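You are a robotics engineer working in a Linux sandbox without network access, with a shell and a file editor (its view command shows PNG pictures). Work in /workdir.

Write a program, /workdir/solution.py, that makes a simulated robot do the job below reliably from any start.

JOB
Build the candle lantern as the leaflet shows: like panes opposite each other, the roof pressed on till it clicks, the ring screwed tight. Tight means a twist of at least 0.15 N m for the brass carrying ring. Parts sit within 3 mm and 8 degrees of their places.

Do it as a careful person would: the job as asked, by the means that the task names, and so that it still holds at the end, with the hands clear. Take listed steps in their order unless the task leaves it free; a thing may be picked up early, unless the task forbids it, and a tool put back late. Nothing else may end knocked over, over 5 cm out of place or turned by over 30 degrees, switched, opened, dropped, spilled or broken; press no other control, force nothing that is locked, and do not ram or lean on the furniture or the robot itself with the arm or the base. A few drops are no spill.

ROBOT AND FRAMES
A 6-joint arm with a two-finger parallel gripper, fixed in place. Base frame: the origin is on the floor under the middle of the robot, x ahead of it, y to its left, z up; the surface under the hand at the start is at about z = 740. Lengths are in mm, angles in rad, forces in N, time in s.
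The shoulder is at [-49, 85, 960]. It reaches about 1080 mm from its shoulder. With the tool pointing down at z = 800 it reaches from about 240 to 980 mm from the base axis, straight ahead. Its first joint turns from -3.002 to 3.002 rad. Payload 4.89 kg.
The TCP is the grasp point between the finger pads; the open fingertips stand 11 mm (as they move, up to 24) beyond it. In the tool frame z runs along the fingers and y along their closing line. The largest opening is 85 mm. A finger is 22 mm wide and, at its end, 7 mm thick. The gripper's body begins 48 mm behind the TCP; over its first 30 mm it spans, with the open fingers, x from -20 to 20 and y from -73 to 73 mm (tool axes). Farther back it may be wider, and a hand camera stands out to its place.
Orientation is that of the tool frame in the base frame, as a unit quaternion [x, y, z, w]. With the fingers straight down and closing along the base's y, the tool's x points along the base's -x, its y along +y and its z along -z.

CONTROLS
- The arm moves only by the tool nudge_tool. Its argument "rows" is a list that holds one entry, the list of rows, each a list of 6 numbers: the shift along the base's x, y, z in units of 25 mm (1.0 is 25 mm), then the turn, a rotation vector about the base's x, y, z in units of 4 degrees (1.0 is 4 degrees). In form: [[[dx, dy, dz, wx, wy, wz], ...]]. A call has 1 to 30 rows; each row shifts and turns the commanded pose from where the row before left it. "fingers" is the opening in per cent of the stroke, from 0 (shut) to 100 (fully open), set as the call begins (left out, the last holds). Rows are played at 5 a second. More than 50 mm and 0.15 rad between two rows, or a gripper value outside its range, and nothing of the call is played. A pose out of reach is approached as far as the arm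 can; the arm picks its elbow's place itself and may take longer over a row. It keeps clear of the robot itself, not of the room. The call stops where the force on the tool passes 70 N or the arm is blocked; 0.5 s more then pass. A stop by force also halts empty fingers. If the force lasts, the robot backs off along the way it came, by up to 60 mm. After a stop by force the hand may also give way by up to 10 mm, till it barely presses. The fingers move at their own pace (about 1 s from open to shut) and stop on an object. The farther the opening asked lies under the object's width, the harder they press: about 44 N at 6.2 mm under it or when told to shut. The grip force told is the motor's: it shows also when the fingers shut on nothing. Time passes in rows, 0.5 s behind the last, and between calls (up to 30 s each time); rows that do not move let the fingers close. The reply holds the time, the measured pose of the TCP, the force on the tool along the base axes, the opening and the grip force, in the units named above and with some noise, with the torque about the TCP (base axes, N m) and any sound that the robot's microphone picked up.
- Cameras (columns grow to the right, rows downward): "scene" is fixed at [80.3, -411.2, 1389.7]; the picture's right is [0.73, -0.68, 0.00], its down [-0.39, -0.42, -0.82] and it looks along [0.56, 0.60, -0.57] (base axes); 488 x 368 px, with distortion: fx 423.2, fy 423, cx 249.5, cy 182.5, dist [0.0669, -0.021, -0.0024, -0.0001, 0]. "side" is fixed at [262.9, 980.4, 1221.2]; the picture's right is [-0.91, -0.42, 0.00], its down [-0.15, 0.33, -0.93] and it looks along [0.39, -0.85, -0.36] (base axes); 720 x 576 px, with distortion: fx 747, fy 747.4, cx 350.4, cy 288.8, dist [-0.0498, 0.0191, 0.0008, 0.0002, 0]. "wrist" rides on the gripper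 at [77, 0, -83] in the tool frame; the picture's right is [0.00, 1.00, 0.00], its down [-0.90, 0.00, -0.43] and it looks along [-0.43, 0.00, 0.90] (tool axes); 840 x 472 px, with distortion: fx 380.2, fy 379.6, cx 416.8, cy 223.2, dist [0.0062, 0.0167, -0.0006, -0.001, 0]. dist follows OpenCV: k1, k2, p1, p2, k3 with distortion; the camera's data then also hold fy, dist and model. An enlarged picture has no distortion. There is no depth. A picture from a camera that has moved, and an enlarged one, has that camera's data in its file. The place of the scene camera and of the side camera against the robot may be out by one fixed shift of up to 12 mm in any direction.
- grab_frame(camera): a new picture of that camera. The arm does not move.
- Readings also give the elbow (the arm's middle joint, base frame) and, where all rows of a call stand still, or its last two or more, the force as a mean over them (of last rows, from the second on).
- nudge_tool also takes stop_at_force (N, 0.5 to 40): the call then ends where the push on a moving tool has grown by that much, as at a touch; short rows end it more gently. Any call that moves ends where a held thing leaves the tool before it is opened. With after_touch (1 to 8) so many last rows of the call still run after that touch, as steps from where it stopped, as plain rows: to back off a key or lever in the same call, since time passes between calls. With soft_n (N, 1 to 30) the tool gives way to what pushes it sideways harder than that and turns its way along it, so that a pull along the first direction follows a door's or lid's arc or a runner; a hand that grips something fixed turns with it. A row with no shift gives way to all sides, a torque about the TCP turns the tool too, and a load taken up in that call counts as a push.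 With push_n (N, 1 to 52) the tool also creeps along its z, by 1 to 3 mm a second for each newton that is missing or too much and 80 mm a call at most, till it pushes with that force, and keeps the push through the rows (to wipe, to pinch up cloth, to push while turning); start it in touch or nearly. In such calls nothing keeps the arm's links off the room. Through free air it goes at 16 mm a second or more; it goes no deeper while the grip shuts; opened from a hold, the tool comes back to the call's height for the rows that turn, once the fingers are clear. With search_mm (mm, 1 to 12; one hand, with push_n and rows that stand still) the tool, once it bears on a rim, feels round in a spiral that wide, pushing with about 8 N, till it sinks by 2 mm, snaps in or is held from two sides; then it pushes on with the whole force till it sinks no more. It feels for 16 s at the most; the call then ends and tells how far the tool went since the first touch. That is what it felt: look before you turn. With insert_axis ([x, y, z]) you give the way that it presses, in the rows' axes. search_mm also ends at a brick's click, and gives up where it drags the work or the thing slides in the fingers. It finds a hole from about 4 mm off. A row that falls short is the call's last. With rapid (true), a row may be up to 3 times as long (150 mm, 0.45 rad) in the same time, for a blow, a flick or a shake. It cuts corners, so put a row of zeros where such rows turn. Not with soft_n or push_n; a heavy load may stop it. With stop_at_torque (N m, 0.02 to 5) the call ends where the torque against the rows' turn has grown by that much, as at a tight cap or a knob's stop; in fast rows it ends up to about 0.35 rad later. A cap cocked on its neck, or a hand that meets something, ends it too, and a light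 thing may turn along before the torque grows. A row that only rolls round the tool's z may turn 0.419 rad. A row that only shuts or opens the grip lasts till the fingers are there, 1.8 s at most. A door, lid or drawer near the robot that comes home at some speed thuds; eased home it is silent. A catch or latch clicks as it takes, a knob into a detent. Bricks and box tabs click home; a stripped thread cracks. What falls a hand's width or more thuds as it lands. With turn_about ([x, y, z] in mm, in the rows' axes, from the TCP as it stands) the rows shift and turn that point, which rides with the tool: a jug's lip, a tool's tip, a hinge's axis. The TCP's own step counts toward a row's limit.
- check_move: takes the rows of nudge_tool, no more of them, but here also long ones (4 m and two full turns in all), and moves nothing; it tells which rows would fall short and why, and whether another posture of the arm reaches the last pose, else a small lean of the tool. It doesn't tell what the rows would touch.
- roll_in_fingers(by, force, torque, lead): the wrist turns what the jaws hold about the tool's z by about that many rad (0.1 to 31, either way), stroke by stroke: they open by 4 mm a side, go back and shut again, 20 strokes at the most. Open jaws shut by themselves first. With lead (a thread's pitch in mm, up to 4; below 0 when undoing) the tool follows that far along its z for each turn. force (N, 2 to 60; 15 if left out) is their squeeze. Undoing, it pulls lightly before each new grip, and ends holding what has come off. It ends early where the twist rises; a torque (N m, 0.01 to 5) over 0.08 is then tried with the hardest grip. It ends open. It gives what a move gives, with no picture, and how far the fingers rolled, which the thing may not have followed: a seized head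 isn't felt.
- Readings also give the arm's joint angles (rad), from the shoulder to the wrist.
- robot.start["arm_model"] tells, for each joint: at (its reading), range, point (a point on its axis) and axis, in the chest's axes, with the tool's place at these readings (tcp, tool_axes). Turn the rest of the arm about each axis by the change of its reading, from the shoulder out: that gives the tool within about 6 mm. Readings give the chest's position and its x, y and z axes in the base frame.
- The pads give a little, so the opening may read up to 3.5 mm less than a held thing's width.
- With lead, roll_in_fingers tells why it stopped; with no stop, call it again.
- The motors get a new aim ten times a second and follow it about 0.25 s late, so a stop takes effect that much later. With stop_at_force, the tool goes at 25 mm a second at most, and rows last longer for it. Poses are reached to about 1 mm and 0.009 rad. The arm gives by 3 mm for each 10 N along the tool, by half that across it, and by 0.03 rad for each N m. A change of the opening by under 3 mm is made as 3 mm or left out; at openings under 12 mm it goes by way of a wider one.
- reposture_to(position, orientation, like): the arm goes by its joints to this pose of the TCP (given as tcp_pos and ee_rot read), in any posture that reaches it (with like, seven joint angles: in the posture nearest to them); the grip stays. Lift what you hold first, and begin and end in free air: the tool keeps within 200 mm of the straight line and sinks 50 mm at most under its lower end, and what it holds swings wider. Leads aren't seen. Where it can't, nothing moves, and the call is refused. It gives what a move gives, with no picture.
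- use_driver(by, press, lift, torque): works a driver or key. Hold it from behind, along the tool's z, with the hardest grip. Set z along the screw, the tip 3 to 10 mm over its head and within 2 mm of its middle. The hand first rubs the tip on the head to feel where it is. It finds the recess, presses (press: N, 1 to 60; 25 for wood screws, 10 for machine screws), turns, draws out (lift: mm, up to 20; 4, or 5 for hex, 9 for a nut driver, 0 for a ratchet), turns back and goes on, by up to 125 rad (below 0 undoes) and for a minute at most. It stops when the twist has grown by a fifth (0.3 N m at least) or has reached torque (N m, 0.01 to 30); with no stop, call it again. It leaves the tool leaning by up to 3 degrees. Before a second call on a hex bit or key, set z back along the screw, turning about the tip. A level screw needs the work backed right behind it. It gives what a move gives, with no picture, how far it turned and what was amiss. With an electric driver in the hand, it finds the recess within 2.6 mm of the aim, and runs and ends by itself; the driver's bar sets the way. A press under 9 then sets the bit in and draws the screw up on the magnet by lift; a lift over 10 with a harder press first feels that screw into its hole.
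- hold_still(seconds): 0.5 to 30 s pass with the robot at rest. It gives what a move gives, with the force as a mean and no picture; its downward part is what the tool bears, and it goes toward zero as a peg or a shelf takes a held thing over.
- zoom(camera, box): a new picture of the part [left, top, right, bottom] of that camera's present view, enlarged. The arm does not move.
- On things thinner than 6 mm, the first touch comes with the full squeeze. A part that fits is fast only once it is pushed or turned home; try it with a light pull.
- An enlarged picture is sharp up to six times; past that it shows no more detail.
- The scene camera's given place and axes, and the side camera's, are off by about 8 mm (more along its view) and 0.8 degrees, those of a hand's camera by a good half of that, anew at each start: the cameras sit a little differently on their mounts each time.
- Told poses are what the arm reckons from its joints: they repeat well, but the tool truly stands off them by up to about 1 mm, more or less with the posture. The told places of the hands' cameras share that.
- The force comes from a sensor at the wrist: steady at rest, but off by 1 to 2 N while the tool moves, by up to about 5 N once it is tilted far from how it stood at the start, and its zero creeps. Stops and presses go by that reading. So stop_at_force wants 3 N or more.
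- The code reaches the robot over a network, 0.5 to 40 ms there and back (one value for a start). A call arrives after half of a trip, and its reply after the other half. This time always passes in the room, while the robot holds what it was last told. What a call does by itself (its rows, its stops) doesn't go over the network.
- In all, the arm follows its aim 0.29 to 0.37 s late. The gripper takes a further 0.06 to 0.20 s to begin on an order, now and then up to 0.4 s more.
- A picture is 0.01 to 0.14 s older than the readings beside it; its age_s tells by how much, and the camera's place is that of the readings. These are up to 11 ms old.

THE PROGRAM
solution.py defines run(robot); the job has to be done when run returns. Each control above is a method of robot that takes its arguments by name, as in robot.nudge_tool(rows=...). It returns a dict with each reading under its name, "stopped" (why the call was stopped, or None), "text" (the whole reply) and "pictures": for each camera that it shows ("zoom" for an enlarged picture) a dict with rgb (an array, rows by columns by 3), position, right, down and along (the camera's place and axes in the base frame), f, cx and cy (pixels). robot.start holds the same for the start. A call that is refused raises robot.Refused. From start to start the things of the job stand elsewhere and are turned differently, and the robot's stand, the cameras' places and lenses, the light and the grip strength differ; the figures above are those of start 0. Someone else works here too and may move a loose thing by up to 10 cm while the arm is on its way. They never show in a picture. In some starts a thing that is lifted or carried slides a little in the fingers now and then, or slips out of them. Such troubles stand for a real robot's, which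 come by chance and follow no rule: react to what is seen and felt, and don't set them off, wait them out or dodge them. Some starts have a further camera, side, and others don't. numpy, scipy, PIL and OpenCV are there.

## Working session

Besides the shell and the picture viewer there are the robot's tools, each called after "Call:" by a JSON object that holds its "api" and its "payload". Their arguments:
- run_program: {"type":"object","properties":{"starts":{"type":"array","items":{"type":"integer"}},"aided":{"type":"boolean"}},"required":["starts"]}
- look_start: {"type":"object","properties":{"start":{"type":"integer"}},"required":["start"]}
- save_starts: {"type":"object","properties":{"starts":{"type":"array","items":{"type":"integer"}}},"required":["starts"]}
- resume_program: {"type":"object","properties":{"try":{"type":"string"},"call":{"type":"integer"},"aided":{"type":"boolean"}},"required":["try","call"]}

Start 0 reads:
time: 0.0
tcp_pos: [277.9, 498.6, 1106.5]
ee_rot: [0.0, 1.0, 0.0, 0.0]
ft_force: [0.0, 0.0, 0.0]
moment: [0.0, 0.0, 0.0]
opening: 85.2
grip_force: 0.0
joint angles: [0.909, 0.087, 0.0, 1.573, 1.66, 1.571, 0.909]
elbow: [77.2, 33.0, 1382.9]
chest position: [-0.0, 0.1, 960.0]
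chest axes: [[1.0, 0.0, 0.0], [0.0, 1.0, 0.0], [0.0, 0.0, 1.0]]
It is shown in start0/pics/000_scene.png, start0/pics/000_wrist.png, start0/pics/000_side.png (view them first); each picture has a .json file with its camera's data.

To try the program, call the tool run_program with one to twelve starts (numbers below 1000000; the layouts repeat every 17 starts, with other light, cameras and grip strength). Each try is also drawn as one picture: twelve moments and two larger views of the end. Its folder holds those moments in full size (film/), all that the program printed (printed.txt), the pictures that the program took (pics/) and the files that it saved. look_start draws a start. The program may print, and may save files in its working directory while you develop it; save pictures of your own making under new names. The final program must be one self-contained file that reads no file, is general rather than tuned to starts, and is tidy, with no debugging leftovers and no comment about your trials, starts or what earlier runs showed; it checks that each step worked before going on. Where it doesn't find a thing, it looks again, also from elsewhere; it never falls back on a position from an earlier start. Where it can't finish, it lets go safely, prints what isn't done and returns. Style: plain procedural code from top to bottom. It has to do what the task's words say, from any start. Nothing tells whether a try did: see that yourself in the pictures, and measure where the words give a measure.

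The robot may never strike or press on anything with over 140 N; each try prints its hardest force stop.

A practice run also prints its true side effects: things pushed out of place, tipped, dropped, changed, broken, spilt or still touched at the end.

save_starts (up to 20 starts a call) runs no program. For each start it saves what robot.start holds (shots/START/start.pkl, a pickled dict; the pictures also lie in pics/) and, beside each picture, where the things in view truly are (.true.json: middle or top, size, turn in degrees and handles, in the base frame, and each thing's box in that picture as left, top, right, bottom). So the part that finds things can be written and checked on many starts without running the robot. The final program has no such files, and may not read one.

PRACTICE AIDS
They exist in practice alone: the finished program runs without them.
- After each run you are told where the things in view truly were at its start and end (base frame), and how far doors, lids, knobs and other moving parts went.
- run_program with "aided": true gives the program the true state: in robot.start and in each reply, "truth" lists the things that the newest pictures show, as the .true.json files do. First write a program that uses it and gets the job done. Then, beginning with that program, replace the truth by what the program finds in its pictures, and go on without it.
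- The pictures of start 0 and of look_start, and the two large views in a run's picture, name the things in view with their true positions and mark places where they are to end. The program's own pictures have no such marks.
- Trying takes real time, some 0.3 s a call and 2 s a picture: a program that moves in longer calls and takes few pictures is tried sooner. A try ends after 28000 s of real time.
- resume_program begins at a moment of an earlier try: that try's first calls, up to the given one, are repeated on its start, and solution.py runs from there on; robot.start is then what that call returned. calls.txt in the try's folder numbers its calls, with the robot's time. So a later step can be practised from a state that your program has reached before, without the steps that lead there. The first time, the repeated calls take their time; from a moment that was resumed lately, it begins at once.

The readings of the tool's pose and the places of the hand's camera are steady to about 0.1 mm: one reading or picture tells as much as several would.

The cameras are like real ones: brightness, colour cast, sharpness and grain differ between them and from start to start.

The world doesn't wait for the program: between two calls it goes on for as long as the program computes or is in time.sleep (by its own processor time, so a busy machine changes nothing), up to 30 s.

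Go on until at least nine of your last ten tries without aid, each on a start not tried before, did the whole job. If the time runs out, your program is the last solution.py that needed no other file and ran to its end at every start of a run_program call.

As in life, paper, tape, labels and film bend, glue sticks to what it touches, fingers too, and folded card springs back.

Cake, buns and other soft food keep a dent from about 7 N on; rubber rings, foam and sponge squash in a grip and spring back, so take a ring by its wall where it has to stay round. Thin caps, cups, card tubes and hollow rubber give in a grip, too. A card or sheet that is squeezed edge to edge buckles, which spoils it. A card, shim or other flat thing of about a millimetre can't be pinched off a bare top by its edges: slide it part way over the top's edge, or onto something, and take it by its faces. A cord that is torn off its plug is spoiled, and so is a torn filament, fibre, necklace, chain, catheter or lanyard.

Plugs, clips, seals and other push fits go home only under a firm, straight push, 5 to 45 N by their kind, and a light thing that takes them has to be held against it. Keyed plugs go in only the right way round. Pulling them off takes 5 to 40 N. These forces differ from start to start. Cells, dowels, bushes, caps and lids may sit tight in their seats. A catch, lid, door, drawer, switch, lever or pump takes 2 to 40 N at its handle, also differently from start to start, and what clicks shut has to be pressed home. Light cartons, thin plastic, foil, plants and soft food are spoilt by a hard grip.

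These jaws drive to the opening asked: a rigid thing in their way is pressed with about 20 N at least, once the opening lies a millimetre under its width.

```bash
cd /workdir; ls -laR . | head -50; cat start0/pics/*.json; nproc; free -g
```

```text
.:
total 16
drwxr-xr-x  4 agent agent 4096 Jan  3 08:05 .
drwxr-xr-x 22 root  root  4096 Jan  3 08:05 ..
drwxr-xr-x  2 agent agent 4096 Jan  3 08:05 pics
drwxr-xr-x  3 agent agent 4096 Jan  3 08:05 start0

./pics:
total 8
drwxr-xr-x 2 agent agent 4096 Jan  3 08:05 .
drwxr-xr-x 4 agent agent 4096 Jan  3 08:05 ..

./start0:
total 12
drwxr-xr-x 3 agent agent 4096 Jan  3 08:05 .
drwxr-xr-x 4 agent agent 4096 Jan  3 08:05 ..
drwxr-xr-x 2 agent agent 4096 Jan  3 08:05 pics

./start0/pics:
total 1228
drwxr-xr-x 2 agent agent   4096 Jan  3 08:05 .
drwxr-xr-x 3 agent agent   4096 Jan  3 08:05 ..
-rw-r--r-- 1 agent agent    273 Jan  1  1970 000_scene.json
-rw-r--r-- 1 agent agent 252482 Jan  1  1970 000_scene.png
-rw-r--r-- 1 agent agent    272 Jan  1  1970 000_side.json
-rw-r--r-- 1 agent agent 507671 Jan  1  1970 000_side.png
-rw-r--r-- 1 agent agent    271 Jan  1  1970 000_wrist.json
-rw-r--r-- 1 agent agent 473005 Jan  1  1970 000_wrist.png
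{"position": [80.3, -411.2, 1389.7], "right": [0.7337, -0.6795, 0.0], "down": [-0.388, -0.4189, -0.821], "along": [0.5579, 0.6023, -0.5709], "f": 423.2, "cx": 249.5, "cy": 182.5, "fy": 423.0, "dist": [0.0669, -0.021, -0.0024, -0.0001, 0], "model": "radial", "age_s": 0.053}{"position": [262.9, 980.4, 1221.2], "right": [-0.9092, -0.4163, 0.0], "down": [-0.1499, 0.3273, -0.933], "along": [0.3884, -0.8483, -0.36], "f": 747.0, "cx": 350.4, "cy": 288.8, "fy": 747.4, "dist": [-0.0498, 0.0191, 0.0008, 0.0002, 0], "model": "radial", "age_s": 0.023}{"position": [201.1, 499.5, 1190.2], "right": [-0.0018, 1.0, 0.0005], "down": [0.9021, 0.0014, 0.4315], "along": [0.4315, 0.0012, -0.9021], "f": 380.2, "cx": 416.8, "cy": 223.2, "fy": 379.6, "dist": [0.0062, 0.0167, -0.0006, -0.001, 0], "model": "radial", "age_s": 0.052}2
               total        used        free      shared  buff/cache   available
Mem:               3           0           3           0           0           3
Swap:              0           0           0
```

View /workdir/start0/pics/000_scene.png

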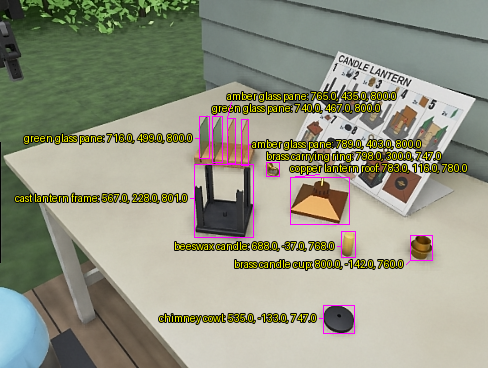

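View /workdir/start0/pics/000_wrist.png

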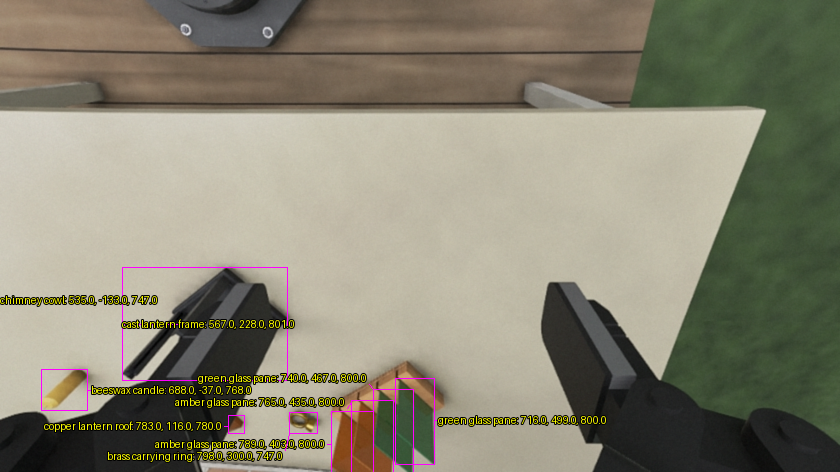

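View /workdir/start0/pics/000_side.png

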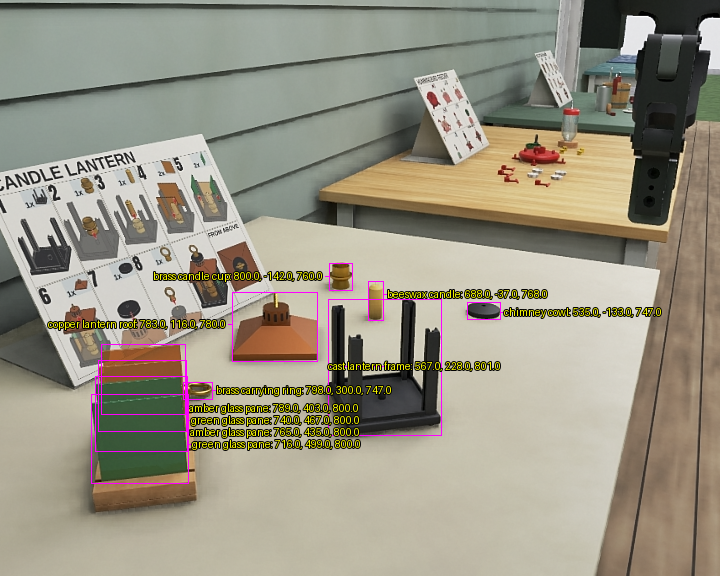

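Call:
{"api": "save_starts", "payload": {"starts": [0,1,2,3,4,5,6,7,8,9,10,11,12,13,14,15,16]}}

```text
shots/0: start.pkl, pics/000_scene.true.json, pics/000_wrist.true.json, pics/000_side.true.json
shots/1: start.pkl, pics/000_scene.true.json, pics/000_wrist.true.json, pics/000_side.true.json
shots/2: start.pkl, pics/000_scene.true.json, pics/000_wrist.true.json, pics/000_side.true.json
shots/3: start.pkl, pics/000_scene.true.json, pics/000_wrist.true.json, pics/000_side.true.json
shots/4: start.pkl, pics/000_scene.true.json, pics/000_wrist.true.json, pics/000_side.true.json
shots/5: start.pkl, pics/000_scene.true.json, pics/000_wrist.true.json, pics/000_side.true.json
shots/6: start.pkl, pics/000_scene.true.json, pics/000_wrist.true.json, pics/000_side.true.json
shots/7: start.pkl, pics/000_scene.true.json, pics/000_wrist.true.json, pics/000_side.true.json
shots/8: start.pkl, pics/000_scene.true.json, pics/000_wrist.true.json, pics/000_side.true.json
shots/9: start.pkl, pics/000_scene.true.json, pics/000_wrist.true.json, pics/000_side.true.json
shots/10: start.pkl, pics/000_scene.true.json, pics/000_wrist.true.json, pics/000_side.true.json
shots/11: start.pkl, pics/000_scene.true.json, pics/000_wrist.true.json, pics/000_side.true.json
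shots/12: start.pkl, pics/000_scene.true.json, pics/000_wrist.true.json, pics/000_side.true.json
shots/13: start.pkl, pics/000_scene.true.json, pics/000_wrist.true.json, pics/000_side.true.json
shots/14: start.pkl, pics/000_scene.true.json, pics/000_wrist.true.json, pics/000_side.true.json
shots/15: start.pkl, pics/000_scene.true.json, pics/000_wrist.true.json, pics/000_side.true.json
shots/16: start.pkl, pics/000_scene.true.json, pics/000_wrist.true.json, pics/000_side.true.json
```

```bash
cd /workdir; ls shots/0 shots/0/pics; cat shots/0/pics/000_scene.true.json; echo; cat shots/0/pics/000_side.true.json; python3 -c "
import pickle
d=pickle.load(open('shots/0/start.pkl','rb'))
for k,v in d.items():
    if k!='pictures': print(k,v)
for k,v in d['pictures'].items():
    print(k,{a:(b if a!='rgb' else b.shape) for a,b in v.items()})
"; python3 -V; pip list 2>/dev/null
```

```text
shots/0:
pics
start.pkl

shots/0/pics:
000_scene.json
000_scene.png
000_scene.true.json
000_side.json
000_side.png
000_side.true.json
000_wrist.json
000_wrist.png
000_wrist.true.json
{"time_s": 0.0, "things": [{"name": "cast lantern frame", "centre": [567.0, 228.0, 801.0], "size": [116.0, 116.0, 122.0], "yaw": -142.0, "tilt": 0, "foot_top_z": [740.0, 862.0], "box": [194, 164, 253, 237]}, {"name": "brass candle cup", "centre": [800.0, -142.0, 760.0], "size": [42.0, 42.0, 40.0], "yaw": 91.0, "tilt": 0, "foot_top_z": [740.0, 780.0], "box": [410, 235, 432, 260]}, {"name": "beeswax candle", "centre": [688.0, -37.0, 768.0], "size": [22.0, 22.0, 56.0], "yaw": 25.0, "tilt": 0, "foot_top_z": [740.0, 796.0], "box": [341, 231, 355, 257]}, {"name": "amber glass pane", "centre": [789.0, 403.0, 800.0], "size": [86.0, 3.0, 104.0], "yaw": 37.0, "tilt": 0, "foot_top_z": [748.0, 852.0], "box": [241, 119, 248, 165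]}, {"name": "green glass pane", "centre": [740.0, 467.0, 800.0], "size": [86.0, 3.0, 104.0], "yaw": 37.0, "tilt": 0, "foot_top_z": [748.0, 852.0], "box": [212, 116, 222, 162]}, {"name": "amber glass pane", "centre": [765.0, 435.0, 800.0], "size": [86.0, 3.0, 104.0], "yaw": 37.0, "tilt": 0, "foot_top_z": [748.0, 852.0], "box": [227, 118, 235, 163]}, {"name": "green glass pane", "centre": [716.0, 499.0, 800.0], "size": [86.0, 3.0, 104.0], "yaw": 37.0, "tilt": 0, "foot_top_z": [748.0, 852.0], "box": [199, 116, 209, 158]}, {"name": "chimney cowl", "centre": [535.0, -133.0, 747.0], "size": [54.0, 54.0, 13.0], "yaw": -63.0, "tilt": 0, "foot_top_z": [740.0, 753.0], "box": [323, 305, 354, 333]}, {"name": "copper lantern roof", "centre": [783.0, 116.0, 780.0], "size": [120.0, 120.0, 80.0], "yaw": 27.0, "tilt": 0, "foot_top_z": [740.0, 820.0], "box": [290, 177, 349, 224]}, {"name": "brass carrying ring", "centre": [798.0, 300.0, 747.0], "size": [38.0, 21.0, 47.0], "yaw": -21.0, "tilt": 99, "foot_top_z": [733.0, 761.0], "box": [266, 162, 279, 176]}]}
{"time_s": 0.0, "things": [{"name": "cast lantern frame", "centre": [567.0, 228.0, 801.0], "size": [116.0, 116.0, 122.0], "yaw": -142.0, "tilt": 0, "foot_top_z": [740.0, 862.0], "box": [328, 299, 441, 435]}, {"name": "brass candle cup", "centre": [800.0, -142.0, 760.0], "size": [42.0, 42.0, 40.0], "yaw": 91.0, "tilt": 0, "foot_top_z": [740.0, 780.0], "box": [329, 263, 352, 290]}, {"name": "beeswax candle", "centre": [688.0, -37.0, 768.0], "size": [22.0, 22.0, 56.0], "yaw": 25.0, "tilt": 0, "foot_top_z": [740.0, 796.0], "box": [368, 281, 383, 320]}, {"name": "amber glass pane", "centre": [789.0, 403.0, 800.0], "size": [86.0, 3.0, 104.0], "yaw": 37.0, "tilt": 0, "foot_top_z": [748.0, 852.0], "box": [101, 344, 185, 414]}, {"name": "green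 glass pane", "centre": [740.0, 467.0, 800.0], "size": [86.0, 3.0, 104.0], "yaw": 37.0, "tilt": 0, "foot_top_z": [748.0, 852.0], "box": [95, 376, 187, 451]}, {"name": "amber glass pane", "centre": [765.0, 435.0, 800.0], "size": [86.0, 3.0, 104.0], "yaw": 37.0, "tilt": 0, "foot_top_z": [748.0, 852.0], "box": [98, 360, 186, 431]}, {"name": "green glass pane", "centre": [716.0, 499.0, 800.0], "size": [86.0, 3.0, 104.0], "yaw": 37.0, "tilt": 0, "foot_top_z": [748.0, 852.0], "box": [91, 394, 188, 483]}, {"name": "chimney cowl", "centre": [535.0, -133.0, 747.0], "size": [54.0, 54.0, 13.0], "yaw": -63.0, "tilt": 0, "foot_top_z": [740.0, 753.0], "box": [467, 302, 500, 319]}, {"name": "copper lantern roof", "centre": [783.0, 116.0, 780.0], "size": [120.0, 120.0, 80.0], "yaw": 27.0, "tilt": 0, "foot_top_z": [740.0, 820.0], "box": [232, 292, 317, 361]}, {"name": "brass carrying ring", "centre": [798.0, 300.0, 747.0], "size": [38.0, 21.0, 47.0], "yaw": -21.0, "tilt": 99, "foot_top_z": [733.0, 761.0], "box": [183, 382, 212, 399]}]}stopped None
text time: 0.0
tcp_pos: [277.9, 498.6, 1106.5]
ee_rot: [0.0, 1.0, 0.0, 0.0]
ft_force: [0.0, 0.0, 0.0]
moment: [0.0, 0.0, 0.0]
opening: 85.2
grip_force: 0.0
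joint angles: [0.909, 0.087, 0.0, 1.573, 1.66, 1.571, 0.909]
elbow: [77.2, 33.0, 1382.9]
chest position: [-0.0, 0.1, 960.0]
chest axes: [[1.0, 0.0, 0.0], [0.0, 1.0, 0.0], [0.0, 0.0, 1.0]]
time 0.0
tcp_pos [277.9, 498.6, 1106.5]
ee_rot [0.0, 1.0, 0.0, 0.0]
ft_force [0.0, 0.0, 0.0]
moment [0.0, 0.0, 0.0]
opening 85.2
grip_force 0.0
joint angles [0.909, 0.087, 0.0, 1.573, 1.66, 1.571, 0.909]
elbow [77.2, 33.0, 1382.9]
chest position [-0.0, 0.1, 960.0]
chest axes [[1.0, 0.0, 0.0], [0.0, 1.0, 0.0], [0.0, 0.0, 1.0]]
arm_model {'at': [0.90984, 0.08709, 0.0, 1.57289, 1.65946, 1.57115, 0.90967], 'range': [[-2.96706, 2.96706], [-1.65806, 1.95477], [0.0, 0.0], [0.03491, 2.86234], [-1.15192, 4.76475], [-2.96706, 2.96706], [-3.05433, 3.05433]], 'point': [[60.0, 0.0, 0.0], [-48.9, 84.7, 0.0], [-48.9, 84.7, 0.0], [77.2, 33.5, 423.4], [316.8, 341.7, 388.5], [216.6, 419.7, 388.5], [278.0, 498.6, 288.4]], 'axis': [[0.0, 0.0, 1.0], [-0.7894, 0.6138, 0.0], [0.0, 0.0, 0.0], [-0.7894, 0.6138, 0.0], [0.7894, -0.6138, 0.0], [-0.6138, -0.7894, 0.0006], [0.0, -0.0007, -1.0]], 'slides': [False, False, False, False, False, False, False], 'tcp': [277.9, 498.5, 146.4], 'tool_axes': [[-1.0, -0.0003, 0.0], [-0.0003, 1.0, -0.0007], [0.0, -0.0007, -1.0]]}
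scene {'position': array([  80.3, -411.2, 1389.7]), 'right': array([ 0.7337, -0.6795,  0.    ]), 'down': array([-0.388 , -0.4189, -0.821 ]), 'along': array([ 0.5579,  0.6023, -0.5709]), 'f': 423.2, 'cx': 249.5, 'cy': 182.5, 'fy': 423.0, 'dist': array([ 0.0669, -0.021 , -0.0024, -0.0001,  0.    ]), 'model': 'radial', 'age_s': 0.053, 'rgb': (368, 488, 3)}
wrist {'position': array([ 201.1,  499.5, 1190.2]), 'right': array([-1.8e-03,  1.0e+00,  5.0e-04]), 'down': array([0.9021, 0.0014, 0.4315]), 'along': array([ 0.4315,  0.0012, -0.9021]), 'f': 380.2, 'cx': 416.8, 'cy': 223.2, 'fy': 379.6, 'dist': array([ 0.0062,  0.0167, -0.0006, -0.001 ,  0.    ]), 'model': 'radial', 'age_s': 0.052, 'rgb': (472, 840, 3)}
side {'position': array([ 262.9,  980.4, 1221.2]), 'right': array([-0.9092, -0.4163,  0.    ]), 'down': array([-0.1499,  0.3273, -0.933 ]), 'along': array([ 0.3884, -0.8483, -0.36  ]), 'f': 747.0, 'cx': 350.4, 'cy': 288.8, 'fy': 747.4, 'dist': array([-0.0498,  0.0191,  0.0008,  0.0002,  0.    ]), 'model': 'radial', 'age_s': 0.023, 'rgb': (576, 720, 3)}
Python 3.13.15
```

```bash
cd /workdir; cat > list.py <<'E'
import pickle,json,glob,sys
import numpy as np, cv2
ims=[]
for s in range(17):
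    d=pickle.load(open(f'shots/{s}/start.pkl','rb'))
    print('==',s,d['tcp_pos'],d['ee_rot'],d['chest position'],d['joint angles'],[(k,v['rgb'].shape,np.round(v['position']).tolist(),v['f']) for k,v in d['pictures'].items()])
    seen={}
    for f in glob.glob(f'shots/{s}/pics/*.true.json'):
        for t in json.load(open(f))['things']:
            seen.setdefault((t['name'],tuple(t['centre'])),[t,[]])[1].append(f.split('_')[1][:2])
    for k,(t,c) in sorted(seen.items()):
        print('  ',t['name'][:22].ljust(22),[int(x) for x in t['centre']],[int(x) for x in t['size']],t['yaw'],t['tilt'],t['foot_top_z'],c)
E
python3 list.py; python3 -c "import cv2,scipy,numpy;print(cv2.__version__,scipy.__version__,numpy.__version__)"
```

```text
== 0 [277.9, 498.6, 1106.5] [0.0, 1.0, 0.0, 0.0] [-0.0, 0.1, 960.0] [0.909, 0.087, 0.0, 1.573, 1.66, 1.571, 0.909] [('scene', (368, 488, 3), [80.0, -411.0, 1390.0], 423.2), ('wrist', (472, 840, 3), [201.0, 500.0, 1190.0], 380.2), ('side', (576, 720, 3), [263.0, 980.0, 1221.0], 747.0)]
   amber glass pane       [765, 435, 800] [86, 3, 104] 37.0 0 [748.0, 852.0] ['wr', 'si', 'sc']
   amber glass pane       [789, 403, 800] [86, 3, 104] 37.0 0 [748.0, 852.0] ['wr', 'si', 'sc']
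   beeswax candle         [688, -37, 768] [22, 22, 56] 25.0 0 [740.0, 796.0] ['wr', 'si', 'sc']
   brass candle cup       [800, -142, 760] [42, 42, 40] 91.0 0 [740.0, 780.0] ['wr', 'si', 'sc']
   brass carrying ring    [798, 300, 747] [38, 21, 47] -21.0 99 [733.0, 761.0] ['wr', 'si', 'sc']
   cast lantern frame     [567, 228, 801] [116, 116, 122] -142.0 0 [740.0, 862.0] ['wr', 'si', 'sc']
   chimney cowl           [535, -133, 747] [54, 54, 13] -63.0 0 [740.0, 753.0] ['wr', 'si', 'sc']
   copper lantern roof    [783, 116, 780] [120, 120, 80] 27.0 0 [740.0, 820.0] ['wr', 'si', 'sc']
   green glass pane       [716, 499, 800] [86, 3, 104] 37.0 0 [748.0, 852.0] ['wr', 'si', 'sc']
   green glass pane       [740, 467, 800] [86, 3, 104] 37.0 0 [748.0, 852.0] ['wr', 'si', 'sc']
== 1 [260.9, 566.9, 1095.4] [0.0, 1.0, 0.0, 0.0] [-0.0, -0.0, 960.1] [1.005, 0.227, 0.0, 1.436, 1.665, 1.571, 1.005] [('scene', (368, 488, 3), [320.0, -317.0, 1600.0], 471.0), ('wrist', (472, 840, 3), [184.0, 568.0, 1179.0], 380.2), ('side', (576, 720, 3), [-86.0, 1297.0, 1154.0], 747.0)]
   amber glass pane       [774, 464, 800] [86, 3, 104] 8.0 0 [748.0, 852.0] ['wr', 'si', 'sc']
   amber glass pane       [779, 424, 800] [86, 3, 104] 8.0 0 [748.0, 852.0] ['wr', 'si', 'sc']
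   beeswax candle         [724, 338, 768] [22, 22, 56] 153.0 0 [740.0, 796.0] ['wr', 'si', 'sc']
   brass candle cup       [707, -33, 760] [42, 42, 40] 124.0 0 [740.0, 780.0] ['wr', 'si', 'sc']
   brass carrying ring    [624, 433, 747] [38, 21, 47] 60.0 99 [733.0, 761.0] ['wr', 'si', 'sc']
   cast lantern frame     [784, 224, 801] [116, 116, 122] 113.0 0 [740.0, 862.0] ['wr', 'si', 'sc']
   chimney cowl           [598, 54, 747] [54, 54, 13] 178.0 0 [740.0, 753.0] ['wr', 'si', 'sc']
   copper lantern roof    [540, 244, 780] [120, 120, 80] 59.0 0 [740.0, 820.0] ['wr', 'si', 'sc']
   green glass pane       [763, 543, 800] [86, 3, 104] 8.0 0 [748.0, 852.0] ['wr', 'si', 'sc']
   green glass pane       [768, 504, 800] [86, 3, 104] 8.0 0 [748.0, 852.0] ['wr', 'si', 'sc']
== 2 [516.0, 224.0, 1058.0] [0.0, 1.0, 0.0, 0.0] [-0.1, -0.0, 960.0] [0.19, 0.017, 0.0, 1.772, 1.789, 1.571, 0.188] [('scene', (368, 488, 3), [264.0, 759.0, 1491.0], 392.1), ('wrist', (472, 840, 3), [439.0, 225.0, 1142.0], 380.2), ('side', (576, 720, 3), [273.0, -449.0, 1240.0], 735.7)]
   amber glass pane       [783, 386, 800] [86, 3, 104] -31.0 0 [748.0, 852.0] ['wr', 'si', 'sc']
   amber glass pane       [804, 420, 800] [86, 3, 104] -31.0 0 [748.0, 852.0] ['wr', 'si', 'sc']
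   beeswax candle         [650, -49, 768] [22, 22, 56] -167.0 0 [740.0, 796.0] ['wr', 'si', 'sc']
   brass candle cup       [836, 253, 760] [42, 42, 40] 169.0 0 [740.0, 780.0] ['wr', 'si', 'sc']
   brass carrying ring    [631, 531, 747] [38, 21, 47] 65.0 99 [733.0, 761.0] ['wr', 'si', 'sc']
   cast lantern frame     [628, 220, 801] [116, 116, 122] -1.0 0 [740.0, 862.0] ['wr', 'si', 'sc']
   chimney cowl           [617, 58, 747] [54, 54, 13] -29.0 0 [740.0, 753.0] ['wr', 'si', 'sc']
   copper lantern roof    [899, 81, 780] [120, 120, 80] -104.0 0 [740.0, 820.0] ['wr', 'si', 'sc']
   green glass pane       [824, 454, 800] [86, 3, 104] -31.0 0 [748.0, 852.0] ['wr', 'si', 'sc']
   green glass pane       [845, 488, 800] [86, 3, 104] -31.0 0 [748.0, 852.0] ['wr', 'si', 'sc']
== 3 [464.5, 354.6, 1025.4] [0.0, 1.0, 0.0, -0.001] [-0.0, 0.1, 959.9] [0.468, 0.11, 0.0, 1.758, 1.866, 1.571, 0.468] [('scene', (368, 488, 3), [302.0, 1052.0, 1921.0], 497.6), ('wrist', (472, 840, 3), [388.0, 356.0, 1109.0], 380.2), ('side', (576, 720, 3), [255.0, 1441.0, 1375.0], 747.0)]
   amber glass pane       [589, 551, 800] [86, 3, 104] -22.0 0 [748.0, 852.0] ['wr', 'si', 'sc']
   amber glass pane       [604, 588, 800] [86, 3, 104] -22.0 0 [748.0, 852.0] ['wr', 'si', 'sc']
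   beeswax candle         [654, 19, 768] [22, 22, 56] -85.0 0 [740.0, 796.0] ['wr', 'si', 'sc']
   brass candle cup       [582, 118, 760] [42, 42, 40] 152.0 0 [740.0, 780.0] ['wr', 'si', 'sc']
   brass carrying ring    [536, 359, 747] [38, 21, 47] -34.0 99 [733.0, 761.0] ['wr', 'si', 'sc']
   cast lantern frame     [706, 419, 801] [116, 116, 122] -2.0 0 [740.0, 862.0] ['wr', 'si', 'sc']
   chimney cowl           [563, 284, 747] [54, 54, 13] -173.0 0 [740.0, 753.0] ['wr', 'si', 'sc']
   copper lantern roof    [575, -87, 780] [120, 120, 80] 110.0 0 [740.0, 820.0] ['wr', 'si', 'sc']
   green glass pane       [619, 625, 800] [86, 3, 104] -22.0 0 [748.0, 852.0] ['wr', 'si', 'sc']
   green glass pane       [635, 662, 800] [86, 3, 104] -22.0 0 [748.0, 852.0] ['wr', 'si', 'sc']
   slotted pane rack      [612, 606, 752] [100, 160, 24] -22.0 0 [740.0, 764.0] ['wr', 'si', 'sc']
== 4 [599.5, -37.7, 1039.7] [0.0, 1.0, 0.0, 0.0] [0.2, 0.1, 960.0] [-0.321, 0.106, 0.0, 1.724, 1.831, 1.571, -0.321] [('scene', (368, 488, 3), [389.0, 1050.0, 1392.0], 365.1), ('wrist', (472, 840, 3), [522.0, -37.0, 1123.0], 380.2), ('side', (576, 720, 3), [-218.0, 1615.0, 1517.0], 747.0)]
   amber glass pane       [698, 597, 800] [86, 3, 104] 12.0 0 [748.0, 852.0] ['wr', 'si', 'sc']
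   amber glass pane       [706, 558, 800] [86, 3, 104] 12.0 0 [748.0, 852.0] ['wr', 'si', 'sc']
   beeswax candle         [750, 40, 768] [22, 22, 56] 15.0 0 [740.0, 796.0] ['wr', 'si', 'sc']
   brass candle cup       [803, 328, 760] [42, 42, 40] -139.0 0 [740.0, 780.0] ['wr', 'si', 'sc']
   brass carrying ring    [561, 722, 747] [38, 21, 47] 76.0 99 [733.0, 761.0] ['wr', 'si', 'sc']
   cast lantern frame     [519, 573, 801] [116, 116, 122] -69.0 0 [740.0, 862.0] ['wr', 'si', 'sc']
   chimney cowl           [631, 15, 747] [54, 54, 13] -43.0 0 [740.0, 753.0] ['wr', 'si', 'sc']
   copper lantern roof    [574, 305, 780] [120, 120, 80] -172.0 0 [740.0, 820.0] ['wr', 'si', 'sc']
   green glass pane       [681, 675, 800] [86, 3, 104] 12.0 0 [748.0, 852.0] ['wr', 'si', 'sc']
   green glass pane       [690, 636, 800] [86, 3, 104] 12.0 0 [748.0, 852.0] ['wr', 'si', 'sc']
== 5 [171.3, 440.5, 1068.6] [0.0, 1.0, 0.0, 0.0] [0.1, 0.1, 960.0] [1.025, -0.12, 0.0, 1.874, 1.754, 1.571, 1.025] [('scene', (368, 488, 3), [351.0, 1210.0, 1673.0], 497.6), ('wrist', (472, 840, 3), [94.0, 441.0, 1152.0], 380.2), ('side', (576, 720, 3), [234.0, 1057.0, 1086.0], 553.6)]
   amber glass pane       [799, 494, 800] [86, 3, 104] 8.0 0 [748.0, 852.0] ['wr', 'si', 'sc']
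   amber glass pane       [804, 454, 800] [86, 3, 104] 8.0 0 [748.0, 852.0] ['wr', 'si', 'sc']
   beeswax candle         [433, 287, 768] [22, 22, 56] 65.0 0 [740.0, 796.0] ['wr', 'si', 'sc']
   brass candle cup       [720, 80, 760] [42, 42, 40] -34.0 0 [740.0, 780.0] ['wr', 'si', 'sc']
   brass carrying ring    [600, 491, 747] [38, 21, 47] 140.0 99 [733.0, 761.0] ['wr', 'si', 'sc']
   cast lantern frame     [613, 278, 801] [116, 116, 122] -72.0 0 [740.0, 862.0] ['wr', 'si', 'sc']
   chimney cowl           [527, 119, 747] [54, 54, 13] -42.0 0 [740.0, 753.0] ['wr', 'si', 'sc']
   copper lantern roof    [664, -49, 780] [120, 120, 80] -82.0 0 [740.0, 820.0] ['wr', 'si', 'sc']
   green glass pane       [787, 573, 800] [86, 3, 104] 8.0 0 [748.0, 852.0] ['wr', 'si', 'sc']
   green glass pane       [793, 534, 800] [86, 3, 104] 8.0 0 [748.0, 852.0] ['wr', 'si', 'sc']
== 6 [515.0, 220.5, 1006.4] [0.0, 1.0, 0.0, 0.0] [-0.1, -0.2, 959.9] [0.183, 0.047, 0.0, 1.878, 1.925, 1.571, 0.183] [('scene', (368, 488, 3), [126.0, 1129.0, 1605.0], 497.6), ('wrist', (472, 840, 3), [438.0, 222.0, 1090.0], 380.2), ('side', (576, 720, 3), [564.0, 1068.0, 1199.0], 612.5)]
   amber glass pane       [750, 447, 800] [86, 3, 104] -22.0 0 [748.0, 852.0] ['wr', 'si', 'sc']
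   amber glass pane       [765, 484, 800] [86, 3, 104] -22.0 0 [748.0, 852.0] ['wr', 'si', 'sc']
   beeswax candle         [648, 287, 768] [22, 22, 56] -78.0 0 [740.0, 796.0] ['wr', 'si', 'sc']
   brass candle cup       [778, 295, 760] [42, 42, 40] -108.0 0 [740.0, 780.0] ['wr', 'si', 'sc']
   brass carrying ring    [620, 420, 747] [38, 21, 47] 156.0 99 [733.0, 761.0] ['wr', 'si', 'sc']
   cast lantern frame     [560, 246, 801] [116, 116, 122] 0.0 0 [740.0, 862.0] ['wr', 'si', 'sc']
   chimney cowl           [602, -48, 747] [54, 54, 13] 17.0 0 [740.0, 753.0] ['wr', 'si', 'sc']
   copper lantern roof    [834, 45, 780] [120, 120, 80] -94.0 0 [740.0, 820.0] ['wr', 'si', 'sc']
   green glass pane       [780, 521, 800] [86, 3, 104] -22.0 0 [748.0, 852.0] ['wr', 'si', 'sc']
   green glass pane       [795, 558, 800] [86, 3, 104] -22.0 0 [748.0, 852.0] ['wr', 'si', 'sc']
== 7 [556.8, 111.3, 1093.6] [0.0, 1.0, 0.0, 0.0] [-0.1, 0.1, 960.1] [-0.045, 0.005, 0.0, 1.691, 1.696, 1.571, -0.045] [('scene', (368, 488, 3), [341.0, 930.0, 1813.0], 497.6), ('wrist', (472, 840, 3), [480.0, 112.0, 1178.0], 380.2), ('side', (576, 720, 3), [132.0, 798.0, 1182.0], 653.8)]
   amber glass pane       [703, 393, 800] [86, 3, 104] -27.0 0 [748.0, 852.0] ['wr', 'si', 'sc']
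   amber glass pane       [721, 429, 800] [86, 3, 104] -27.0 0 [748.0, 852.0] ['wr', 'si', 'sc']
   beeswax candle         [732, -97, 768] [22, 22, 56] -163.0 0 [740.0, 796.0] ['wr', 'si', 'sc']
   brass candle cup       [673, 93, 760] [42, 42, 40] -164.0 0 [740.0, 780.0] ['wr', 'si', 'sc']
   brass carrying ring    [825, 276, 747] [38, 21, 47] -134.0 99 [733.0, 761.0] ['wr', 'si', 'sc']
   cast lantern frame     [570, 220, 801] [116, 116, 122] 103.0 0 [740.0, 862.0] ['wr', 'si', 'sc']
   chimney cowl           [913, -61, 747] [54, 54, 13] -103.0 0 [740.0, 753.0] ['wr', 'si', 'sc']
   copper lantern roof    [848, 119, 780] [120, 120, 80] -137.0 0 [740.0, 820.0] ['wr', 'si', 'sc']
   green glass pane       [739, 465, 800] [86, 3, 104] -27.0 0 [748.0, 852.0] ['wr', 'si', 'sc']
   green glass pane       [758, 500, 800] [86, 3, 104] -27.0 0 [748.0, 852.0] ['wr', 'si', 'sc']
== 8 [500.6, 285.2, 1075.2] [-0.001, 1.0, 0.0, 0.002] [-0.0, -0.1, 960.0] [0.318, 0.049, 0.0, 1.695, 1.747, 1.573, 0.316] [('scene', (368, 488, 3), [366.0, 816.0, 1476.0], 411.7), ('wrist', (472, 840, 3), [423.0, 286.0, 1159.0], 380.2), ('side', (576, 720, 3), [-45.0, 1169.0, 1200.0], 747.0)]
   amber glass pane       [580, 337, 800] [86, 3, 104] -34.0 0 [748.0, 852.0] ['wr', 'si', 'sc']
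   amber glass pane       [602, 370, 800] [86, 3, 104] -34.0 0 [748.0, 852.0] ['wr', 'si', 'sc']
   beeswax candle         [547, 133, 768] [22, 22, 56] -81.0 0 [740.0, 796.0] ['wr', 'si', 'sc']
   brass candle cup       [518, 63, 760] [42, 42, 40] -158.0 0 [740.0, 780.0] ['wr', 'si', 'sc']
   brass carrying ring    [756, 519, 747] [38, 21, 47] 32.0 99 [733.0, 761.0] ['wr', 'si', 'sc']
   cast lantern frame     [704, 147, 801] [116, 116, 122] -52.0 0 [740.0, 862.0] ['wr', 'si', 'sc']
   chimney cowl           [701, -27, 747] [54, 54, 13] 50.0 0 [740.0, 753.0] ['wr', 'si', 'sc']
   copper lantern roof    [946, -23, 780] [120, 120, 80] 91.0 0 [740.0, 820.0] ['wr', 'si', 'sc']
   green glass pane       [625, 403, 800] [86, 3, 104] -34.0 0 [748.0, 852.0] ['wr', 'si', 'sc']
   green glass pane       [647, 436, 800] [86, 3, 104] -34.0 0 [748.0, 852.0] ['wr', 'si', 'sc']
   slotted pane rack      [614, 386, 752] [100, 160, 24] -34.0 0 [740.0, 764.0] ['wr', 'si', 'sc']
== 9 [530.7, 179.4, 1063.6] [0.0, 1.0, 0.0, 0.0] [-0.2, -0.1, 959.7] [0.094, 0.003, 0.0, 1.77, 1.775, 1.571, 0.094] [('scene', (368, 488, 3), [373.0, 835.0, 1452.0], 468.6), ('wrist', (472, 840, 3), [454.0, 180.0, 1147.0], 380.2), ('side', (576, 720, 3), [314.0, -412.0, 1259.0], 637.1)]
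   amber glass pane       [629, 447, 800] [86, 3, 104] -5.0 0 [748.0, 852.0] ['wr', 'si', 'sc']
   amber glass pane       [632, 487, 800] [86, 3, 104] -5.0 0 [748.0, 852.0] ['wr', 'si', 'sc']
   beeswax candle         [817, 327, 768] [22, 22, 56] -26.0 0 [740.0, 796.0] ['wr', 'si', 'sc']
   brass candle cup       [531, 181, 760] [42, 42, 40] 49.0 0 [740.0, 780.0] ['wr', 'si', 'sc']
   brass carrying ring    [771, 383, 747] [38, 21, 47] -10.0 99 [733.0, 761.0] ['wr', 'si', 'sc']
   cast lantern frame     [599, 339, 801] [116, 116, 122] 169.0 0 [740.0, 862.0] ['wr', 'si', 'sc']
   chimney cowl           [759, -6, 747] [54, 54, 13] -129.0 0 [740.0, 753.0] ['wr', 'si', 'sc']
   copper lantern roof    [665, 140, 780] [120, 120, 80] 161.0 0 [740.0, 820.0] ['wr', 'si', 'sc']
   green glass pane       [636, 526, 800] [86, 3, 104] -5.0 0 [748.0, 852.0] ['wr', 'si', 'sc']
   green glass pane       [639, 566, 800] [86, 3, 104] -5.0 0 [748.0, 852.0] ['wr', 'si', 'sc']
== 10 [256.4, 430.8, 1047.6] [0.0, 1.0, 0.0, 0.0] [0.1, -0.0, 960.0] [0.857, -0.063, 0.0, 1.876, 1.815, 1.571, 0.855] [('scene', (368, 488, 3), [403.0, -392.0, 1404.0], 364.5), ('wrist', (472, 840, 3), [179.0, 432.0, 1131.0], 380.2), ('side', (576, 720, 3), [-14.0, 829.0, 1082.0], 747.0)]
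   amber glass pane       [620, 480, 800] [86, 3, 104] -13.0 0 [748.0, 852.0] ['wr', 'si', 'sc']
   amber glass pane       [629, 519, 800] [86, 3, 104] -13.0 0 [748.0, 852.0] ['wr', 'si', 'sc']
   beeswax candle         [643, 239, 768] [22, 22, 56] 71.0 0 [740.0, 796.0] ['wr', 'si', 'sc']
   brass candle cup       [473, 383, 760] [42, 42, 40] -144.0 0 [740.0, 780.0] ['wr', 'si', 'sc']
   brass carrying ring    [860, 476, 747] [38, 21, 47] 107.0 99 [733.0, 761.0] ['wr', 'si', 'sc']
   cast lantern frame     [769, 306, 801] [116, 116, 122] 134.0 0 [740.0, 862.0] ['wr', 'si', 'sc']
   chimney cowl           [542, -18, 747] [54, 54, 13] -131.0 0 [740.0, 753.0] ['wr', 'si', 'sc']
   copper lantern roof    [790, 93, 780] [120, 120, 80] 63.0 0 [740.0, 820.0] ['wr', 'si', 'sc']
   green glass pane       [639, 558, 800] [86, 3, 104] -13.0 0 [748.0, 852.0] ['wr', 'si', 'sc']
   green glass pane       [648, 597, 800] [86, 3, 104] -13.0 0 [748.0, 852.0] ['wr', 'si', 'sc']
== 11 [562.8, -178.7, 1038.4] [0.0, 1.0, 0.0, 0.0] [-0.0, -0.0, 960.1] [-0.595, 0.091, 0.0, 1.745, 1.834, 1.571, -0.595] [('scene', (368, 488, 3), [158.0, 718.0, 1350.0], 463.8), ('wrist', (472, 840, 3), [486.0, -178.0, 1122.0], 380.2), ('side', (576, 720, 3), [-228.0, 1425.0, 1386.0], 747.0)]
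   amber glass pane       [779, 381, 800] [86, 3, 104] -34.0 0 [748.0, 852.0] ['wr', 'si', 'sc']
   amber glass pane       [801, 414, 800] [86, 3, 104] -34.0 0 [748.0, 852.0] ['wr', 'si', 'sc']
   beeswax candle         [726, 77, 768] [22, 22, 56] -86.0 0 [740.0, 796.0] ['wr', 'si', 'sc']
   brass candle cup       [872, 279, 760] [42, 42, 40] -140.0 0 [740.0, 780.0] ['wr', 'si', 'sc']
   brass carrying ring    [562, 263, 747] [38, 21, 47] -66.0 99 [733.0, 761.0] ['wr', 'si', 'sc']
   cast lantern frame     [583, 445, 801] [116, 116, 122] -64.0 0 [740.0, 862.0] ['wr', 'si', 'sc']
   chimney cowl           [620, -10, 747] [54, 54, 13] -155.0 0 [740.0, 753.0] ['wr', 'si', 'sc']
   copper lantern roof    [711, 214, 780] [120, 120, 80] -157.0 0 [740.0, 820.0] ['wr', 'si', 'sc']
   green glass pane       [824, 448, 800] [86, 3, 104] -34.0 0 [748.0, 852.0] ['wr', 'si', 'sc']
   green glass pane       [846, 481, 800] [86, 3, 104] -34.0 0 [748.0, 852.0] ['wr', 'si', 'sc']
== 12 [436.8, 313.3, 1012.9] [0.0, 1.0, 0.0, -0.001] [-0.1, 0.0, 959.9] [0.417, 0.005, 0.0, 1.904, 1.908, 1.571, 0.417] [('scene', (368, 488, 3), [-146.0, 833.0, 1588.0], 497.6), ('wrist', (472, 840, 3), [360.0, 314.0, 1096.0], 380.2), ('side', (576, 720, 3), [-370.0, 1403.0, 1188.0], 747.0)]
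   amber glass pane       [691, 385, 800] [86, 3, 104] -5.0 0 [748.0, 852.0] ['wr', 'si', 'sc']
   amber glass pane       [695, 425, 800] [86, 3, 104] -5.0 0 [748.0, 852.0] ['wr', 'si', 'sc']
   beeswax candle         [681, 270, 768] [22, 22, 56] -179.0 0 [740.0, 796.0] ['wr', 'si', 'sc']
   brass candle cup       [680, 191, 760] [42, 42, 40] -56.0 0 [740.0, 780.0] ['wr', 'si', 'sc']
   brass carrying ring    [597, 179, 747] [38, 21, 47] 121.0 99 [733.0, 761.0] ['wr', 'si', 'sc']
   cast lantern frame     [493, 405, 801] [116, 116, 122] 153.0 0 [740.0, 862.0] ['wr', 'si', 'sc']
   chimney cowl           [534, -172, 747] [54, 54, 13] 126.0 0 [740.0, 753.0] ['wr', 'si', 'sc']
   copper lantern roof    [617, 42, 780] [120, 120, 80] -156.0 0 [740.0, 820.0] ['wr', 'si', 'sc']
   green glass pane       [699, 465, 800] [86, 3, 104] -5.0 0 [748.0, 852.0] ['wr', 'si', 'sc']
   green glass pane       [702, 505, 800] [86, 3, 104] -5.0 0 [748.0, 852.0] ['wr', 'si', 'sc']
   slotted pane rack      [697, 445, 752] [100, 160, 24] -5.0 0 [740.0, 764.0] ['wr', 'si', 'sc']
== 13 [607.1, -70.4, 1073.9] [-0.001, 1.0, 0.0, 0.001] [-0.0, -0.0, 959.9] [-0.374, 0.113, 0.0, 1.627, 1.742, 1.571, -0.375] [('scene', (368, 488, 3), [313.0, 699.0, 1430.0], 439.6), ('wrist', (472, 840, 3), [530.0, -70.0, 1158.0], 380.2), ('side', (576, 720, 3), [326.0, -492.0, 1253.0], 693.8)]
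   amber glass pane       [779, 409, 800] [86, 3, 104] 16.0 0 [748.0, 852.0] ['wr', 'si', 'sc']
   amber glass pane       [790, 370, 800] [86, 3, 104] 16.0 0 [748.0, 852.0] ['wr', 'si', 'sc']
   beeswax candle         [735, 243, 768] [22, 22, 56] 58.0 0 [740.0, 796.0] ['wr', 'si', 'sc']
   brass candle cup       [645, 340, 760] [42, 42, 40] 155.0 0 [740.0, 780.0] ['wr', 'si', 'sc']
   brass carrying ring    [541, 340, 747] [38, 21, 47] -64.0 99 [733.0, 761.0] ['wr', 'si', 'sc']
   cast lantern frame     [618, 107, 801] [116, 116, 122] 88.0 0 [740.0, 862.0] ['wr', 'si', 'sc']
   chimney cowl           [581, -41, 747] [54, 54, 13] 93.0 0 [740.0, 753.0] ['wr', 'si', 'sc']
   copper lantern roof    [800, -85, 780] [120, 120, 80] -25.0 0 [740.0, 820.0] ['wr', 'si', 'sc']
   green glass pane       [756, 485, 800] [86, 3, 104] 16.0 0 [748.0, 852.0] ['wr', 'si', 'sc']
   green glass pane       [767, 447, 800] [86, 3, 104] 16.0 0 [748.0, 852.0] ['wr', 'si', 'sc']
== 14 [350.4, 381.5, 1039.8] [0.0, 1.0, 0.0, 0.0] [0.1, 0.0, 959.9] [0.637, -0.042, 0.0, 1.878, 1.836, 1.571, 0.637] [('scene', (368, 488, 3), [308.0, -431.0, 1398.0], 391.2), ('wrist', (472, 840, 3), [273.0, 383.0, 1124.0], 380.2), ('side', (576, 720, 3), [58.0, 758.0, 1206.0], 606.9)]
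   amber glass pane       [614, 443, 800] [86, 3, 104] 4.0 0 [748.0, 852.0] ['wr', 'si', 'sc']
   amber glass pane       [616, 403, 800] [86, 3, 104] 4.0 0 [748.0, 852.0] ['wr', 'si', 'sc']
   beeswax candle         [537, -13, 768] [22, 22, 56] -116.0 0 [740.0, 796.0] ['wr', 'si', 'sc']
   brass candle cup       [548, -101, 760] [42, 42, 40] 65.0 0 [740.0, 780.0] ['wr', 'si', 'sc']
   brass carrying ring    [751, 244, 747] [38, 21, 47] -110.0 99 [733.0, 761.0] ['wr', 'si', 'sc']
   cast lantern frame     [602, 279, 801] [116, 116, 122] 162.0 0 [740.0, 862.0] ['wr', 'si', 'sc']
   chimney cowl           [660, -109, 747] [54, 54, 13] 92.0 0 [740.0, 753.0] ['wr', 'si', 'sc']
   copper lantern roof    [732, 31, 780] [120, 120, 80] -164.0 0 [740.0, 820.0] ['wr', 'si', 'sc']
   green glass pane       [608, 523, 800] [86, 3, 104] 4.0 0 [748.0, 852.0] ['wr', 'si', 'sc']
   green glass pane       [611, 483, 800] [86, 3, 104] 4.0 0 [748.0, 852.0] ['wr', 'si', 'sc']
   slotted pane rack      [612, 463, 752] [100, 160, 24] 4.0 0 [740.0, 764.0] ['wr', 'si', 'sc']
== 15 [388.0, 312.7, 1015.7] [-0.001, 1.0, -0.001, 0.0] [0.1, 0.1, 960.1] [0.463, -0.091, 0.0, 1.988, 1.897, 1.573, 0.461] [('scene', (368, 488, 3), [422.0, -254.0, 1565.0], 384.3), ('wrist', (472, 840, 3), [311.0, 314.0, 1099.0], 380.2), ('side', (576, 720, 3), [163.0, -799.0, 1250.0], 747.0)]
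   amber glass pane       [770, 467, 800] [86, 3, 104] 17.0 0 [748.0, 852.0] ['wr', 'si', 'sc']
   amber glass pane       [782, 429, 800] [86, 3, 104] 17.0 0 [748.0, 852.0] ['wr', 'si', 'sc']
   beeswax candle         [814, -24, 768] [22, 22, 56] -133.0 0 [740.0, 796.0] ['wr', 'si', 'sc']
   brass candle cup       [724, 231, 760] [42, 42, 40] 13.0 0 [740.0, 780.0] ['wr', 'si', 'sc']
   brass carrying ring    [515, 490, 747] [38, 21, 47] 66.0 99 [733.0, 761.0] ['wr', 'si', 'sc']
   cast lantern frame     [484, 106, 801] [116, 116, 122] 153.0 0 [740.0, 862.0] ['wr', 'si', 'sc']
   chimney cowl           [675, -2, 747] [54, 54, 13] -16.0 0 [740.0, 753.0] ['wr', 'si', 'sc']
   copper lantern roof    [589, 344, 780] [120, 120, 80] 92.0 0 [740.0, 820.0] ['wr', 'si', 'sc']
   green glass pane       [746, 544, 800] [86, 3, 104] 17.0 0 [748.0, 852.0] ['wr', 'si', 'sc']
   green glass pane       [758, 505, 800] [86, 3, 104] 17.0 0 [748.0, 852.0] ['wr', 'si', 'sc']
== 16 [352.9, 298.2, 1099.6] [0.0, 1.0, 0.0, -0.001] [-0.1, -0.0, 959.9] [0.468, -0.223, 0.0, 1.878, 1.653, 1.571, 0.468] [('scene', (368, 488, 3), [462.0, -353.0, 1466.0], 386.3), ('wrist', (472, 840, 3), [276.0, 299.0, 1184.0], 380.2), ('side', (576, 720, 3), [-150.0, 1202.0, 1244.0], 747.0)]
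   amber glass pane       [654, 450, 800] [86, 3, 104] -2.0 0 [748.0, 852.0] ['wr', 'si', 'sc']
   amber glass pane       [656, 490, 800] [86, 3, 104] -2.0 0 [748.0, 852.0] ['wr', 'si', 'sc']
   beeswax candle         [431, 211, 768] [22, 22, 56] 14.0 0 [740.0, 796.0] ['wr', 'si', 'sc']
   brass candle cup       [627, -7, 760] [42, 42, 40] -169.0 0 [740.0, 780.0] ['wr', 'si', 'sc']
   brass carrying ring    [379, 561, 747] [38, 21, 47] -120.0 99 [733.0, 761.0] ['wr', 'si', 'sc']
   cast lantern frame     [697, 266, 801] [116, 116, 122] -153.0 0 [740.0, 862.0] ['wr', 'si', 'sc']
   chimney cowl           [550, 291, 747] [54, 54, 13] -29.0 0 [740.0, 753.0] ['wr', 'si', 'sc']
   copper lantern roof    [501, 60, 780] [120, 120, 80] 87.0 0 [740.0, 820.0] ['wr', 'si', 'sc']
   green glass pane       [657, 530, 800] [86, 3, 104] -2.0 0 [748.0, 852.0] ['wr', 'si', 'sc']
   green glass pane       [658, 570, 800] [86, 3, 104] -2.0 0 [748.0, 852.0] ['wr', 'si', 'sc']
4.12.0 1.16.1 2.3.5
```

```bash
cd /workdir; mkdir -p v; python3 -c "
import cv2,numpy as np
ims=[cv2.imread(f'shots/{s}/pics/000_scene.png') for s in range(16)]
for s,im in enumerate(ims): cv2.putText(im,str(s),(5,25),0,1,(0,0,255),2)
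cv2.imwrite('v/a.png',np.vstack([np.hstack(ims[i*4:i*4+4]) for i in range(4)]))
"
```

```text
(no output)
```

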